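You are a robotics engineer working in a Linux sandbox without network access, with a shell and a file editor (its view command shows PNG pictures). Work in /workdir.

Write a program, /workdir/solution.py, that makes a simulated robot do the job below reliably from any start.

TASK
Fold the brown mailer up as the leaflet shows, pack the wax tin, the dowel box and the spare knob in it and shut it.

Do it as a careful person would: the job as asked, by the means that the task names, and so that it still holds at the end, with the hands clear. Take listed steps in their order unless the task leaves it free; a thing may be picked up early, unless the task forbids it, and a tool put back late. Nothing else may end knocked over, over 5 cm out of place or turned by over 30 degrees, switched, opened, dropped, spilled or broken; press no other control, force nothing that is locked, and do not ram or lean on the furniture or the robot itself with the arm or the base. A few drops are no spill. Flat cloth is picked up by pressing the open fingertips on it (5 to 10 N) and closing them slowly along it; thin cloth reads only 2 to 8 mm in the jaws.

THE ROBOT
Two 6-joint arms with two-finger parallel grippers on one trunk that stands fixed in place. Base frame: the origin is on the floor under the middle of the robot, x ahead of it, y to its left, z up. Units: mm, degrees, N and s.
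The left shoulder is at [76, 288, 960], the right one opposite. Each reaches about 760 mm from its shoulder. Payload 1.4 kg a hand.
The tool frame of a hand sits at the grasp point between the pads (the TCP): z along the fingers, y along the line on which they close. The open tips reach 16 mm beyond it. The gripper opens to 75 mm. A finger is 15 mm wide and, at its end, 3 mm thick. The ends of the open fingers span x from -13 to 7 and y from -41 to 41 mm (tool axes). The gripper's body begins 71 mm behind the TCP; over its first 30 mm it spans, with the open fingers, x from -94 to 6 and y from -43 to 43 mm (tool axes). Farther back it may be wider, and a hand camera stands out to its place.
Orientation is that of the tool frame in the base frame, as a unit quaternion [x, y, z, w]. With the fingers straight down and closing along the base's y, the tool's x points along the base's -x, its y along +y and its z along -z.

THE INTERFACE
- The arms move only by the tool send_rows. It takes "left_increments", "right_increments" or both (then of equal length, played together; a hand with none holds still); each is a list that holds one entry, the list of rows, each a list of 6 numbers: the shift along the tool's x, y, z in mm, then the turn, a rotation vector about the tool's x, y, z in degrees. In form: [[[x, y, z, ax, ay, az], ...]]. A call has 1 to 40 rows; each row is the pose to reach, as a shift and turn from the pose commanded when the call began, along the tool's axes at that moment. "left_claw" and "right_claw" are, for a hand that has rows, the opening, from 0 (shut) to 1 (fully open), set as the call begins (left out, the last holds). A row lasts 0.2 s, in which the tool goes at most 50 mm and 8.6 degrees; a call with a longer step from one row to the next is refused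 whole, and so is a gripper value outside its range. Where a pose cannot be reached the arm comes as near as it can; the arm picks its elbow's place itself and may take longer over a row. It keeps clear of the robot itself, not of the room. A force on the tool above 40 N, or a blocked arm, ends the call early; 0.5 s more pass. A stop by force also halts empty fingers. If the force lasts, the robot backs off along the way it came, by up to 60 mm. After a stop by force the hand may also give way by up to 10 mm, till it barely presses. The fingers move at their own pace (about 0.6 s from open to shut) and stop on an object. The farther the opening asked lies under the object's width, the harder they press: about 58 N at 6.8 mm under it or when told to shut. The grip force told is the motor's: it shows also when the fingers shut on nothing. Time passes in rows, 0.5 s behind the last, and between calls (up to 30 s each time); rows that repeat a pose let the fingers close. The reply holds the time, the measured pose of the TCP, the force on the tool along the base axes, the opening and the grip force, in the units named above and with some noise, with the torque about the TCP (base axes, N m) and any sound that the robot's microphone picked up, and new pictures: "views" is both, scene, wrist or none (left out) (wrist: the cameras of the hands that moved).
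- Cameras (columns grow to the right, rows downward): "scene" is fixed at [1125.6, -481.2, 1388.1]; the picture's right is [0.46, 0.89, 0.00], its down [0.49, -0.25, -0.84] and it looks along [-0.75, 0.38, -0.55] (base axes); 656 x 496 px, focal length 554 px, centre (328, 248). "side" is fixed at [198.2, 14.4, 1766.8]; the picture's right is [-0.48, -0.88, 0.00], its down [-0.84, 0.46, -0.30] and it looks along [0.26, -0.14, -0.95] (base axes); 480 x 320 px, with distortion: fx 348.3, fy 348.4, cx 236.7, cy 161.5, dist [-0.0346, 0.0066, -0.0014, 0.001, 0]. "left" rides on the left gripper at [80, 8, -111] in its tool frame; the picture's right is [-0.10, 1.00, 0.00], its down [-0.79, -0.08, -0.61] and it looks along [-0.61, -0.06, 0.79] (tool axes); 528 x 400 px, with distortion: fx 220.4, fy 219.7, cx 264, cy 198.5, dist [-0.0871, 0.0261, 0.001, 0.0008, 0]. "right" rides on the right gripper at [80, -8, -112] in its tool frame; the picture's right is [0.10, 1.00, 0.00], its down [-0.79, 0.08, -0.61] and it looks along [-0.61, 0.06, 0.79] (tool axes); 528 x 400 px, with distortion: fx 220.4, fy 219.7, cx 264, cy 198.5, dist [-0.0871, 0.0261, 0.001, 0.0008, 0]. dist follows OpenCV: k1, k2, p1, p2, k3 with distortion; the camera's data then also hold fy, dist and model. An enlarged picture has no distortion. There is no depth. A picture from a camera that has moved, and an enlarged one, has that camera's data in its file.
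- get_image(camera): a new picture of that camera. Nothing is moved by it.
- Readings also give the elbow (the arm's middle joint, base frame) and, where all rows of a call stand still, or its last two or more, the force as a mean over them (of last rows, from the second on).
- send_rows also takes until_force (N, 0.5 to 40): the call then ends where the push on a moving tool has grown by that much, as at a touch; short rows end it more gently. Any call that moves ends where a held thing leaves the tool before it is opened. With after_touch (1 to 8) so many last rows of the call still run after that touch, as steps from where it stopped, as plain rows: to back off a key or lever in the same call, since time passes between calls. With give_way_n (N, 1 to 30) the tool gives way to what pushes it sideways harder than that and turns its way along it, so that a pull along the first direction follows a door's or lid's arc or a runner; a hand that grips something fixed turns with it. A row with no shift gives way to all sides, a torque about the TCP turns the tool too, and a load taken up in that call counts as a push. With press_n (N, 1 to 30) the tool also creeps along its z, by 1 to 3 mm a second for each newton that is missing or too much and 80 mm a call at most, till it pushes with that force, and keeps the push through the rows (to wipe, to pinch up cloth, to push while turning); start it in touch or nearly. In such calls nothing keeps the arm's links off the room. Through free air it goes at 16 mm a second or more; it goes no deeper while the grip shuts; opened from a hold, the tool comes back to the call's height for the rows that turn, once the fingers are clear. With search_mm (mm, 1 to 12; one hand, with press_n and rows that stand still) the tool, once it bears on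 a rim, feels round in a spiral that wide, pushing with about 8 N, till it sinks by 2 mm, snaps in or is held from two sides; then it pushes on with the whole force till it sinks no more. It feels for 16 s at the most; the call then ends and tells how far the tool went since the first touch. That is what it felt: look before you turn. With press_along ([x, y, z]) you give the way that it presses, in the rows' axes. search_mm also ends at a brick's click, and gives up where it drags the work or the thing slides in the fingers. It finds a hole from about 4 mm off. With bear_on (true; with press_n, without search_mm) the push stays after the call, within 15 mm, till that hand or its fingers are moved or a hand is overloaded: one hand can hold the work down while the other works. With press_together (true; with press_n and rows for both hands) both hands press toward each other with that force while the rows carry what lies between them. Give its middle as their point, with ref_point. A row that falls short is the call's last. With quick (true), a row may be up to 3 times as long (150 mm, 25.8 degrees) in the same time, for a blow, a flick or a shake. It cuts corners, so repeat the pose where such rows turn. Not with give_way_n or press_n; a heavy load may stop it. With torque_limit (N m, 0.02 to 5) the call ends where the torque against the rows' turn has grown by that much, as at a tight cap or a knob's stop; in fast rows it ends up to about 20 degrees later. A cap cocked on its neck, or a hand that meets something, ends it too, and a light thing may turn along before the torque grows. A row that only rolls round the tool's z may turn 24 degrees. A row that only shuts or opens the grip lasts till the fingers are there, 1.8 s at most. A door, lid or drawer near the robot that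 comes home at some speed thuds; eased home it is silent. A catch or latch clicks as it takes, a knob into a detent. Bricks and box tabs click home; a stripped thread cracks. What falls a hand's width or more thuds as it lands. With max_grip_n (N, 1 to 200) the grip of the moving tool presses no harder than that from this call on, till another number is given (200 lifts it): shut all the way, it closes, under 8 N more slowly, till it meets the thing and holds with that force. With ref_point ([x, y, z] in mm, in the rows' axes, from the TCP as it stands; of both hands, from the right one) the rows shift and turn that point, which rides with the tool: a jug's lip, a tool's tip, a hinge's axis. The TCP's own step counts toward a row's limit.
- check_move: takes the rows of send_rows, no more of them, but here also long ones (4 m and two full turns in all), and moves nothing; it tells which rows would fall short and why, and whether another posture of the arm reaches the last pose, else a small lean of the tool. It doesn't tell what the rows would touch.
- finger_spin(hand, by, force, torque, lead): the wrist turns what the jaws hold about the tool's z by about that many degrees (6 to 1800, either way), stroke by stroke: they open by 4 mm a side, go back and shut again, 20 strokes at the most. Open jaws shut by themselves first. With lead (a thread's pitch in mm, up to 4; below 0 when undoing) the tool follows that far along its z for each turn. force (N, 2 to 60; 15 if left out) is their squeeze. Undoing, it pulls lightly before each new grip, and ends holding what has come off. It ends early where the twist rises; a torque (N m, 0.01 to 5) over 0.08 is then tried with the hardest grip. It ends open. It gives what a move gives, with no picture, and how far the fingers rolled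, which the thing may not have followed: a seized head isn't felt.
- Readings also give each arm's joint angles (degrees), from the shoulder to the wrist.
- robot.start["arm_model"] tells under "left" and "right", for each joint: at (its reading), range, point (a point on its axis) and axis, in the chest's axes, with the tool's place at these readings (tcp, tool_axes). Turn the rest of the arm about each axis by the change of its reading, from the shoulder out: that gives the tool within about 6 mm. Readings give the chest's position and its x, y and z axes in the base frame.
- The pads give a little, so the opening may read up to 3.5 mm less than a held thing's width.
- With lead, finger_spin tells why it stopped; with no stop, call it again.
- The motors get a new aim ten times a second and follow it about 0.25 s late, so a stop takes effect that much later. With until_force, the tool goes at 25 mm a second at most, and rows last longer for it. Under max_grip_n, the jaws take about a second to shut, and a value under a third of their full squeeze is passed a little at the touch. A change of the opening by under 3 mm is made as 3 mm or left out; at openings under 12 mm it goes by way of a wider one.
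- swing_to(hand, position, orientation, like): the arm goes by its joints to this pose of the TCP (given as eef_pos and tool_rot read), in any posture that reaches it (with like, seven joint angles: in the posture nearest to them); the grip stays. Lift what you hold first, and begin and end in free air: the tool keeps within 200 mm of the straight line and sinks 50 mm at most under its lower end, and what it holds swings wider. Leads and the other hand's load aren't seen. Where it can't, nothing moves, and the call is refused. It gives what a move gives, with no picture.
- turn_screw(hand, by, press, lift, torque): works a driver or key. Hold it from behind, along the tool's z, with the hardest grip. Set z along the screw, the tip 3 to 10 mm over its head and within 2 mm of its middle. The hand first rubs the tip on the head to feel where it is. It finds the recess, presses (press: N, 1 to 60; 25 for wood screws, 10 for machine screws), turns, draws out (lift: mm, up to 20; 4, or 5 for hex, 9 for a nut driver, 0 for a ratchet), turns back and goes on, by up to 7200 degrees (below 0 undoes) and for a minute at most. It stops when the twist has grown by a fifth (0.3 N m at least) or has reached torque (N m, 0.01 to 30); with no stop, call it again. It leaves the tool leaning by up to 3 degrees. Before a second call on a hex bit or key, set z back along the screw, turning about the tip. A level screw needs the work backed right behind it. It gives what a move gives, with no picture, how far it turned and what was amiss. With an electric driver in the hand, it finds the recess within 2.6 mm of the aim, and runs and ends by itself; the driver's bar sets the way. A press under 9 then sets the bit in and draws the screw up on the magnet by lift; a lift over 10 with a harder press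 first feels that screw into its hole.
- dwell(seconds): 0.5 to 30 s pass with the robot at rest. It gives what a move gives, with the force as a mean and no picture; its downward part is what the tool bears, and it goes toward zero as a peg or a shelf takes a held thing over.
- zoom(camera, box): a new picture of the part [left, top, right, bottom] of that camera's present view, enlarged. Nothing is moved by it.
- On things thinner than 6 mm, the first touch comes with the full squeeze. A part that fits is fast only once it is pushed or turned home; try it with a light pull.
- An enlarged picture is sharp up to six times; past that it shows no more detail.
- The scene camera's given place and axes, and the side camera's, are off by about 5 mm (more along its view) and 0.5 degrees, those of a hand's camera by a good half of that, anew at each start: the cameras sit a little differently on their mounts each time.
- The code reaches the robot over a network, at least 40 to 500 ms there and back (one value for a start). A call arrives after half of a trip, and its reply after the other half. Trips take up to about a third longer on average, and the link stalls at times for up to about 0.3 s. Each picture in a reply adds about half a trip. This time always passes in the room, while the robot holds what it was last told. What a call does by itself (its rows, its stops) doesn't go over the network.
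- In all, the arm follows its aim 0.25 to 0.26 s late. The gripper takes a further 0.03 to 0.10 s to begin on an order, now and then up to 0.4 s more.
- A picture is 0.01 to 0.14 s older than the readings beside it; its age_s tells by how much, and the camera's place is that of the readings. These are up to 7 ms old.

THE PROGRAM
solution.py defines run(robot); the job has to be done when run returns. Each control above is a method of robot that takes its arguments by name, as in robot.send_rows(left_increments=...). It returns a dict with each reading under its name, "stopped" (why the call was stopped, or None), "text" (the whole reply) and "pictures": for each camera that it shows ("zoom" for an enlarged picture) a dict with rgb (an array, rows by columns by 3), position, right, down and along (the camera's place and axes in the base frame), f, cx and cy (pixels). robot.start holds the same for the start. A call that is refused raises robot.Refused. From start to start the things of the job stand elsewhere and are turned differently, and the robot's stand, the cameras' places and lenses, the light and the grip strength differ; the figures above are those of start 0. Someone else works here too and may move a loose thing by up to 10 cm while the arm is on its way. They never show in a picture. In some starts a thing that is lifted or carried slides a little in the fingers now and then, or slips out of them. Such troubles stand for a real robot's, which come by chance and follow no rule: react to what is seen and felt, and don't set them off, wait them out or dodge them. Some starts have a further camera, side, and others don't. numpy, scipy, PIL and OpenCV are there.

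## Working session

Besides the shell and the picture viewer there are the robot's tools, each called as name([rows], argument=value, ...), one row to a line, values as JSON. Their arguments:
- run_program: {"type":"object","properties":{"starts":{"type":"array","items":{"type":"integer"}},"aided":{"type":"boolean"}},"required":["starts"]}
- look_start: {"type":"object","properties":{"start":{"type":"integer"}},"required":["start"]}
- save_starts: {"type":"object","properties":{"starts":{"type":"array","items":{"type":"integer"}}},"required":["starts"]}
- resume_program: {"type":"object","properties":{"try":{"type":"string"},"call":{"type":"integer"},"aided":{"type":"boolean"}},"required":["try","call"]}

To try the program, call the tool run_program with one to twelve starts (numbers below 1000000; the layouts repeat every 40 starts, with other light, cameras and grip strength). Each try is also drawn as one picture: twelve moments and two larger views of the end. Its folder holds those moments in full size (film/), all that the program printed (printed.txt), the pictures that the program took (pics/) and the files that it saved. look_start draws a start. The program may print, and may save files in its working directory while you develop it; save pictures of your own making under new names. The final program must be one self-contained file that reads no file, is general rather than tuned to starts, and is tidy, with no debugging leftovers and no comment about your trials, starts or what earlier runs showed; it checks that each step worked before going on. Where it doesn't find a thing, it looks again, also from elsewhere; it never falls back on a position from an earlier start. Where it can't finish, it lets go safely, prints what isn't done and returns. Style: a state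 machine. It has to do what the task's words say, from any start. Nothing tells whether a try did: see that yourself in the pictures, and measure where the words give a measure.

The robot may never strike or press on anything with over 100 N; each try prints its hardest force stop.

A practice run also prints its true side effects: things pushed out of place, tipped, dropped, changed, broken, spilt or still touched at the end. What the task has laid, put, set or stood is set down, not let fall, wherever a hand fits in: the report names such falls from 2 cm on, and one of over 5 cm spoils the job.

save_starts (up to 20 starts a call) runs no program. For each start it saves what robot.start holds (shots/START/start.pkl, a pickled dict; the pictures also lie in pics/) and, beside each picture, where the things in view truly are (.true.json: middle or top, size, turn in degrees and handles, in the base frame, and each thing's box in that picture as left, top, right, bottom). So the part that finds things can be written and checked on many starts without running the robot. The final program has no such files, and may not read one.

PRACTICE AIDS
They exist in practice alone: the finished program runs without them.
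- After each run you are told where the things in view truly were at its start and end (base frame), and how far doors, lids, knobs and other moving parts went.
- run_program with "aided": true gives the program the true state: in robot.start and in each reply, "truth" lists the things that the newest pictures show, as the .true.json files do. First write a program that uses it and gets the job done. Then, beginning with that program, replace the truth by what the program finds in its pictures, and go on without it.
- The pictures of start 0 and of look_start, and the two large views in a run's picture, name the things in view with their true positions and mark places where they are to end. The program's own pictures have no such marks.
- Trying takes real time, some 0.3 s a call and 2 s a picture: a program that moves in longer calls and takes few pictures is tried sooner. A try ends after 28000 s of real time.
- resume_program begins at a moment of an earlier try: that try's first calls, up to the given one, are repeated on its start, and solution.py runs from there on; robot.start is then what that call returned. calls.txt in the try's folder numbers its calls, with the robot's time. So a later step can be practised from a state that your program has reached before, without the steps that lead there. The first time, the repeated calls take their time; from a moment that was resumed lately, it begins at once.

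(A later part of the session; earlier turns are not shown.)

View /workdir/dev/v.png

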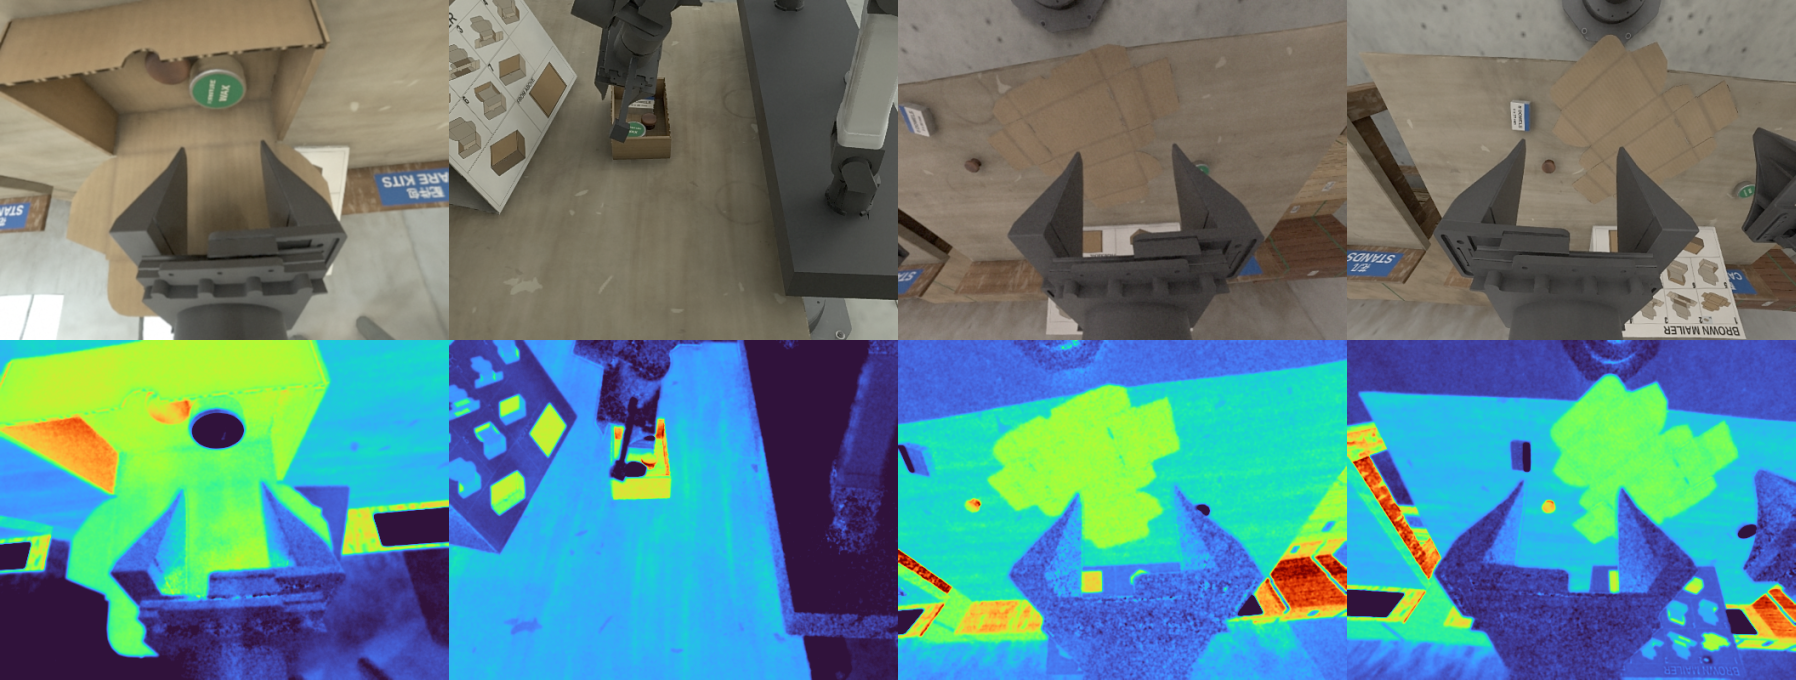

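```bash
cd /workdir && ls . src dev data runs | head -150 && wc -l src/*
```

```text
.:
data
dev
pics
runs
shots
solution.py
src
start0

data:

dev:
aid.py
cal9.pkl
cal9b.pkl
cl.py
exp.py
flat.py
geo.py
kin.py
last.sh
lib0.py
lib1.py
m0.png
m1.py
m10.py
m11.py
m16.png
m2.py
m24.png
m3.py
m32.png
m4.py
m5.py
m6.py
m7.py
m8.png
m8.py
m9.py
mk.py
mk.sh
mock.py
mont.py
old
ortho.py
ov.py
ov2.py
st.py
st_ears.pkl
st_flaps.pkl
st_sides.pkl
st_walls.pkl
survey.py
t1.py
t2.py
t3.py
t4.py
t5.py
t6.py
t7.py
t8.py
t9.py
theta9.pkl
v.png
v2.png

runs:
003_start2
004_start35
005_start20
006_start20
007_start20
008_start12
009_start3
010_start20
011_start3
012_start3
013_start3
014_start9
015_start9
016_start9
017_start9
018_start9
019_start9
020_start9
021_start9
022_start9
023_start9
024_start9
025_start9
026_start9
027_start9
028_start9
029_start9
030_start9
031_start9
032_start9
033_start9
034_start9
035_start9
036_start9
037_start9
038_start9
039_start9
040_start9
041_start9
042_start9
043_start9
044_start9
045_start9
046_start9
047_start9
048_start9
049_start9
050_start9
051_start9
052_start9
053_start9
054_start9
055_start9

src:
10_rig.py
30_steps.py
  300 src/10_rig.py
  409 src/30_steps.py
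  709 total
```

```bash
cd /workdir && cat src/10_rig.py
```

```text
"""Folds a roll-end mailer from its flat blank, packs three things in it and shuts it.

Lengths are in mm, angles in degrees and forces in N. The mailer's own frame has its
origin under the middle of the base, y toward the lid and z up.
"""
import re
from collections import namedtuple

import cv2
import numpy as np
from scipy.spatial.transform import Rotation

X, Y, Z = np.eye(3)
RAD = np.pi / 180
LEFT, RIGHT = HANDS = ('left', 'right')
OTHER = {LEFT: RIGHT, RIGHT: LEFT}
OUTWARD = {LEFT: 1, RIGHT: -1}


class Trouble(Exception):
    """A step did not come out as it should."""


# ------------------------------------------------------------------ geometry

def vec(*parts):
    return np.array(parts, float)


def unit(v):
    return np.asarray(v, float) / np.linalg.norm(v)


def sin(degrees):
    return np.sin(degrees * RAD)


def cos(degrees):
    return np.cos(degrees * RAD)


def wrap(degrees):
    return (degrees + 180) % 360 - 180


def skew(v):
    return np.array([[0, -v[2], v[1]], [v[2], 0, -v[0]], [-v[1], v[0], 0]], float)


def spin(rotation_vector):
    """The matrix of a rotation vector given in degrees."""
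    return cv2.Rodrigues(np.asarray(rotation_vector, float) * RAD)[0]


def turn_of(matrix):
    return Rotation.from_matrix(matrix).as_rotvec(degrees=True)


def upright(camera):
    """The hand with its fingers down and its camera toward that bearing."""
    return spin(camera * Z) @ np.diag([1., -1, -1])


def blend(a, b, share):
    return a[0] + (b[0] - a[0]) * share, a[1] @ spin(turn_of(a[1].T @ b[1]) * share)


class Place:
    """A frame that lies on the table."""

    def __init__(self, x, y, yaw, z=740.):
        self.origin, self.yaw, self.axes = vec(x, y, z), yaw, spin(yaw * Z)

    def at(self, x, y, z=0.):
        return self.origin + self.axes @ vec(x, y, z)

    def along(self, x, y, z=0.):
        return self.axes @ vec(x, y, z)

    def local(self, points):
        return (points - self.origin) @ self.axes

    def hand(self, lean_x, lean_y, camera):
        """A hand that leans toward x, then toward y, with its camera toward that bearing."""
        return self.axes @ spin(-lean_y * X) @ spin(lean_x * Y) @ upright(camera)


# ------------------------------------------------------------------ the arms

TIP = vec(0, 0, 16)
OPEN = 75.
JOINTS = [0, 1, 3, 4, 5, 6]
STIFFNESS = vec(450, 400, 400, 11, 11, 11)  # N m per radian
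ERRORS = 24  # joint zeros, arm mount, sag by joint, camera mount; six of each

# Where a point of the hand is to be, and the force that the hand is to meet there.
Aim = namedtuple('Aim', 'at axes force point', defaults=(np.zeros(3), TIP))


class Arm:
    """One arm's kinematics, and how far the real arm lies from what its motors read."""

    def __init__(self, model, chest):
        self.home = vec(*model['at'])[JOINTS] * RAD
        self.limits = np.array(model['range'])[JOINTS] * RAD
        self.pivots = np.array(model['point'])[JOINTS] + chest
        self.shafts = np.array([unit(model['axis'][k]) for k in JOINTS])
        self.skews = [skew(shaft) for shaft in self.shafts]
        self.tcp = vec(*model['tcp']) + chest
        self.tool = Rotation.from_matrix(np.array(model['tool_axes']).T).as_matrix()
        self.errors = np.zeros(ERRORS)

    def forward(self, q):
        axes, shift = np.eye(3), np.zeros(3)
        pivots, shafts = np.zeros((2, 6, 3))
        for k, (angle, cross) in enumerate(zip(q - self.home, self.skews)):
            pivots[k], shafts[k] = axes @ self.pivots[k] + shift, axes @ self.shafts[k]
            axes = axes + axes @ (np.sin(angle) * cross + (1 - np.cos(angle)) * cross @ cross)
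            shift = pivots[k] - axes @ self.pivots[k]
        tcp = axes @ self.tcp + shift
        return tcp, axes @ self.tool, np.vstack([np.cross(shafts, tcp - pivots).T, shafts.T]), pivots

    def inverse(self, tcp, axes, q=None):
        """The joint angles for a pose, and the degrees that are left to the nearest limit."""
        if q is None:
            wrist = tcp + axes @ vec(-44, 0, -166) - self.pivots[0]
            bearing = np.arctan2(wrist[1], wrist[0]) / RAD
            roll = wrap(np.arctan2(axes[1, 0], axes[0, 0]) / RAD - bearing - 180)
            q = vec(bearing * self.shafts[0, 2], 30, 90, 55, 90, roll * self.shafts[5, 2]) * RAD
        for _ in range(40):
            now, now_axes, jacobian, _ = self.forward(q)
            miss = np.r_[tcp - now, 200 * RAD * turn_of(axes @ now_axes.T)]
            if np.abs(miss).max() < .02:
                return q, min((q - self.limits[:, 0]).min(), (self.limits[:, 1] - q).min()) / RAD
            jacobian[3:] *= 200
            change = np.linalg.solve(jacobian.T @ jacobian + 4 * np.eye(6), jacobian.T @ miss)
            q = q + change * min(1, .5 / np.abs(change).max())
        return q, -99.

    def sensitivity(self, q):
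        """How the TCP shifts and turns with each of the arm's own errors."""
        tcp, axes, jacobian, pivots = self.forward(q)
        joints = np.vstack([jacobian[:3] * RAD, jacobian[3:]])
        mount = np.eye(6)
        mount[:3, 3:] = -skew(tcp - self.pivots[0]) * RAD
        weight = tcp + axes @ vec(-30, 0, -110)
        load = (jacobian[3:].T * np.cross(weight - pivots, -Z)).sum(1) / 100
        return np.hstack([joints, mount, joints * load])

    def error(self, q):
        error = self.sensitivity(q) @ self.errors[:18]
        return error[:3], spin(error[3:])

    def command(self, tcp, axes, force, moment, q):
        """The pose to ask for, so that the hand truly comes to this one against that load."""
        q, _ = self.inverse(tcp, axes, q)
        shift, twist = self.error(q)
        tcp, axes = tcp - shift, twist.T @ axes
        q, margin = self.inverse(tcp, axes, q)
        if margin < 0:
            raise Trouble(f'a hand cannot reach {tcp.round()}')
        if force.any():
            give = self.forward(q)[2].T @ np.r_[force, moment] / 1000 / STIFFNESS
            tcp, axes = self.forward(q - give)[:2]
        return tcp, axes, q


class Rig:
    """The robot, moved and read in true poses."""

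    def __init__(self, robot):
        self.robot, self.reading = robot, robot.start
        chest = vec(*robot.start['chest position'])
        self.arms = {hand: Arm(robot.start['arm_model'][hand], chest) for hand in HANDS}
        self.sent, self.goal, self.loaded = {}, {}, set()
        for hand in HANDS:
            self.settle(hand)

    def call(self, control, **arguments):
        reply = getattr(self.robot, control)(**arguments)
        if 'left_eef_pos' in reply:
            self.reading = reply
        return reply

    def joints(self, hand):
        return vec(*self.reading[hand + '_joint angles'])[JOINTS] * RAD

    def width(self, hand):
        return self.reading[hand + '_gripper_width']

    def force(self, hand):
        return vec(*self.reading[hand + '_force'])

    def read_pose(self, hand):
        return (vec(*self.reading[hand + '_eef_pos']),
                Rotation.from_quat(self.reading[hand + '_tool_rot']).as_matrix())

    def pose(self, hand):
        tcp, axes = self.read_pose(hand)
        shift, twist = self.arms[hand].error(self.joints(hand))
        return tcp + shift, twist @ axes

    def here(self, hand, point=TIP):
        tcp, axes = self.pose(hand)
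        return Aim(tcp + axes @ point, axes, point=point)

    def settle(self, hand):
        """Takes the measured pose as the commanded one, as the robot does after a stop."""
        self.sent[hand], self.goal[hand] = self.read_pose(hand), self.here(hand)

    def reaches(self, hand, aims):
        """The least margin to a joint's limit over these aims."""
        q, least = None, 180
        for aim in aims:
            q, margin = self.arms[hand].inverse(aim.at - aim.axes @ aim.point, aim.axes, q)
            least = min(least, margin)
        return least

    def swing(self, hand, aim, width=None):
        """Goes to the aim through free air, by the joints."""
        arm, none = self.arms[hand], np.zeros(3)
        tcp, axes, q = arm.command(aim.at - aim.axes @ aim.point, aim.axes, none, none, None)
        start, q0 = self.here(hand, aim.point).at, self.joints(hand)
        way = []
        for share in np.linspace(0, 1, 11)[1:]:
            way.append(Aim(start + (aim.at - start) * share, arm.forward(q0 + (q - q0) * share)[1], point=aim.point))
        self.go(hand, *way[:-1], aim, width=width, step=45, turn=8)

    def move(self, ways, widths={}, step=30, turn=6, hold=0, **options):
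        """Leads each hand through its aims, both in step, and sets the jaws as it begins."""
        legs = max(map(len, ways.values()))
        ways = {hand: [self.goal[hand]] + way + way[-1:] * (legs - len(way)) for hand, way in ways.items()}
        q = {hand: self.joints(hand) for hand in ways}
        rows = []
        for leg in range(legs):
            ends, count = {}, 1
            for hand, way in ways.items():
                a, b = way[leg:leg + 2]
                start = a.at + a.axes @ (b.point - a.point)
                ends[hand] = (start, a.axes), (b.at, b.axes)
                count = max(count, np.linalg.norm(b.at - start) / step,
                            np.linalg.norm(turn_of(a.axes.T @ b.axes)) / turn)
            for share in np.linspace(0, 1, int(np.ceil(count)) + 1)[1:]:
                rows.append({})
                for hand, way in ways.items():
                    a, b = way[leg:leg + 2]
                    at, axes = blend(*ends[hand], share)
                    force, lever = a.force + (b.force - a.force) * share, axes @ b.point
                    *rows[-1][hand], q[hand] = self.arms[hand].command(
                        at - lever, axes, force, np.cross(lever, force), q[hand])
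        self.goal.update({hand: way[-1] for hand, way in ways.items()})
        options.update({hand + '_claw': float(np.clip(width / OPEN, 0, 1)) for hand, width in widths.items()})
        self.play(rows + rows[-1:] * hold, options)

    def subdivide(self, rows):
        """The rows with as many more between them as the limit on a step asks for."""
        fine = [self.sent]
        for row in rows:
            last = fine[-1]
            count = max(max(np.linalg.norm(pose[0] - last[hand][0]) / 48,
                            np.linalg.norm(turn_of(last[hand][1].T @ pose[1])) / 8.3) for hand, pose in row.items())
            fine += [{hand: blend(last[hand], pose, share) for hand, pose in row.items()}
                     for share in np.linspace(0, 1, int(count) + 2)[1:]]
        return fine[1:]

    def play(self, rows, options):
        """Sends the rows. Card that slides out of loose jaws is no reason to give up."""
        hands = list(rows[0])
        while rows:
            rows = self.subdivide(rows)
            part, rows = rows[:40], rows[40:]
            for hand in hands:
                tcp, axes = self.sent[hand]
                options[hand + '_increments'] = [[np.r_[(row[hand][0] - tcp) @ axes,
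                                                        turn_of(axes.T @ row[hand][1])].tolist() for row in part]]
            reply = self.call('send_rows', **options)
            self.sent.update(part[-1])
            slid = re.search(r'row (\d+).*left the tool', reply['stopped'] or '')
            if slid and not self.loaded & set(hands):
                self.sent.update({hand: self.read_pose(hand) for hand in hands})
                rows = part[max(0, int(slid[1]) - 1):] + rows
            elif reply['stopped'] or re.search('out of reach|passed its limit', reply['text']):
                for hand in hands:
                    self.settle(hand)
                raise Trouble(f'a move was stopped ({reply["stopped"] or "out of reach"})')

    def go(self, hand, *aims, width=None, **options):
        self.move({hand: list(aims) or [self.goal[hand]]}, {} if width is None else {hand: width}, **options)

    def grip(self, hand, width, force=200, hold=3):
        self.go(hand, width=width, hold=hold, max_grip_n=force)

    def dwell(self, seconds):
        self.call('dwell', seconds=seconds)

    def shift(self, hand, by, **options):
        self.go(hand, self.goal[hand]._replace(at=self.goal[hand].at + by, force=np.zeros(3)), **options)

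    def park(self, hand):
        self.swing(hand, Aim(vec(260, 470 * OUTWARD[hand], 930), upright(180)))
```

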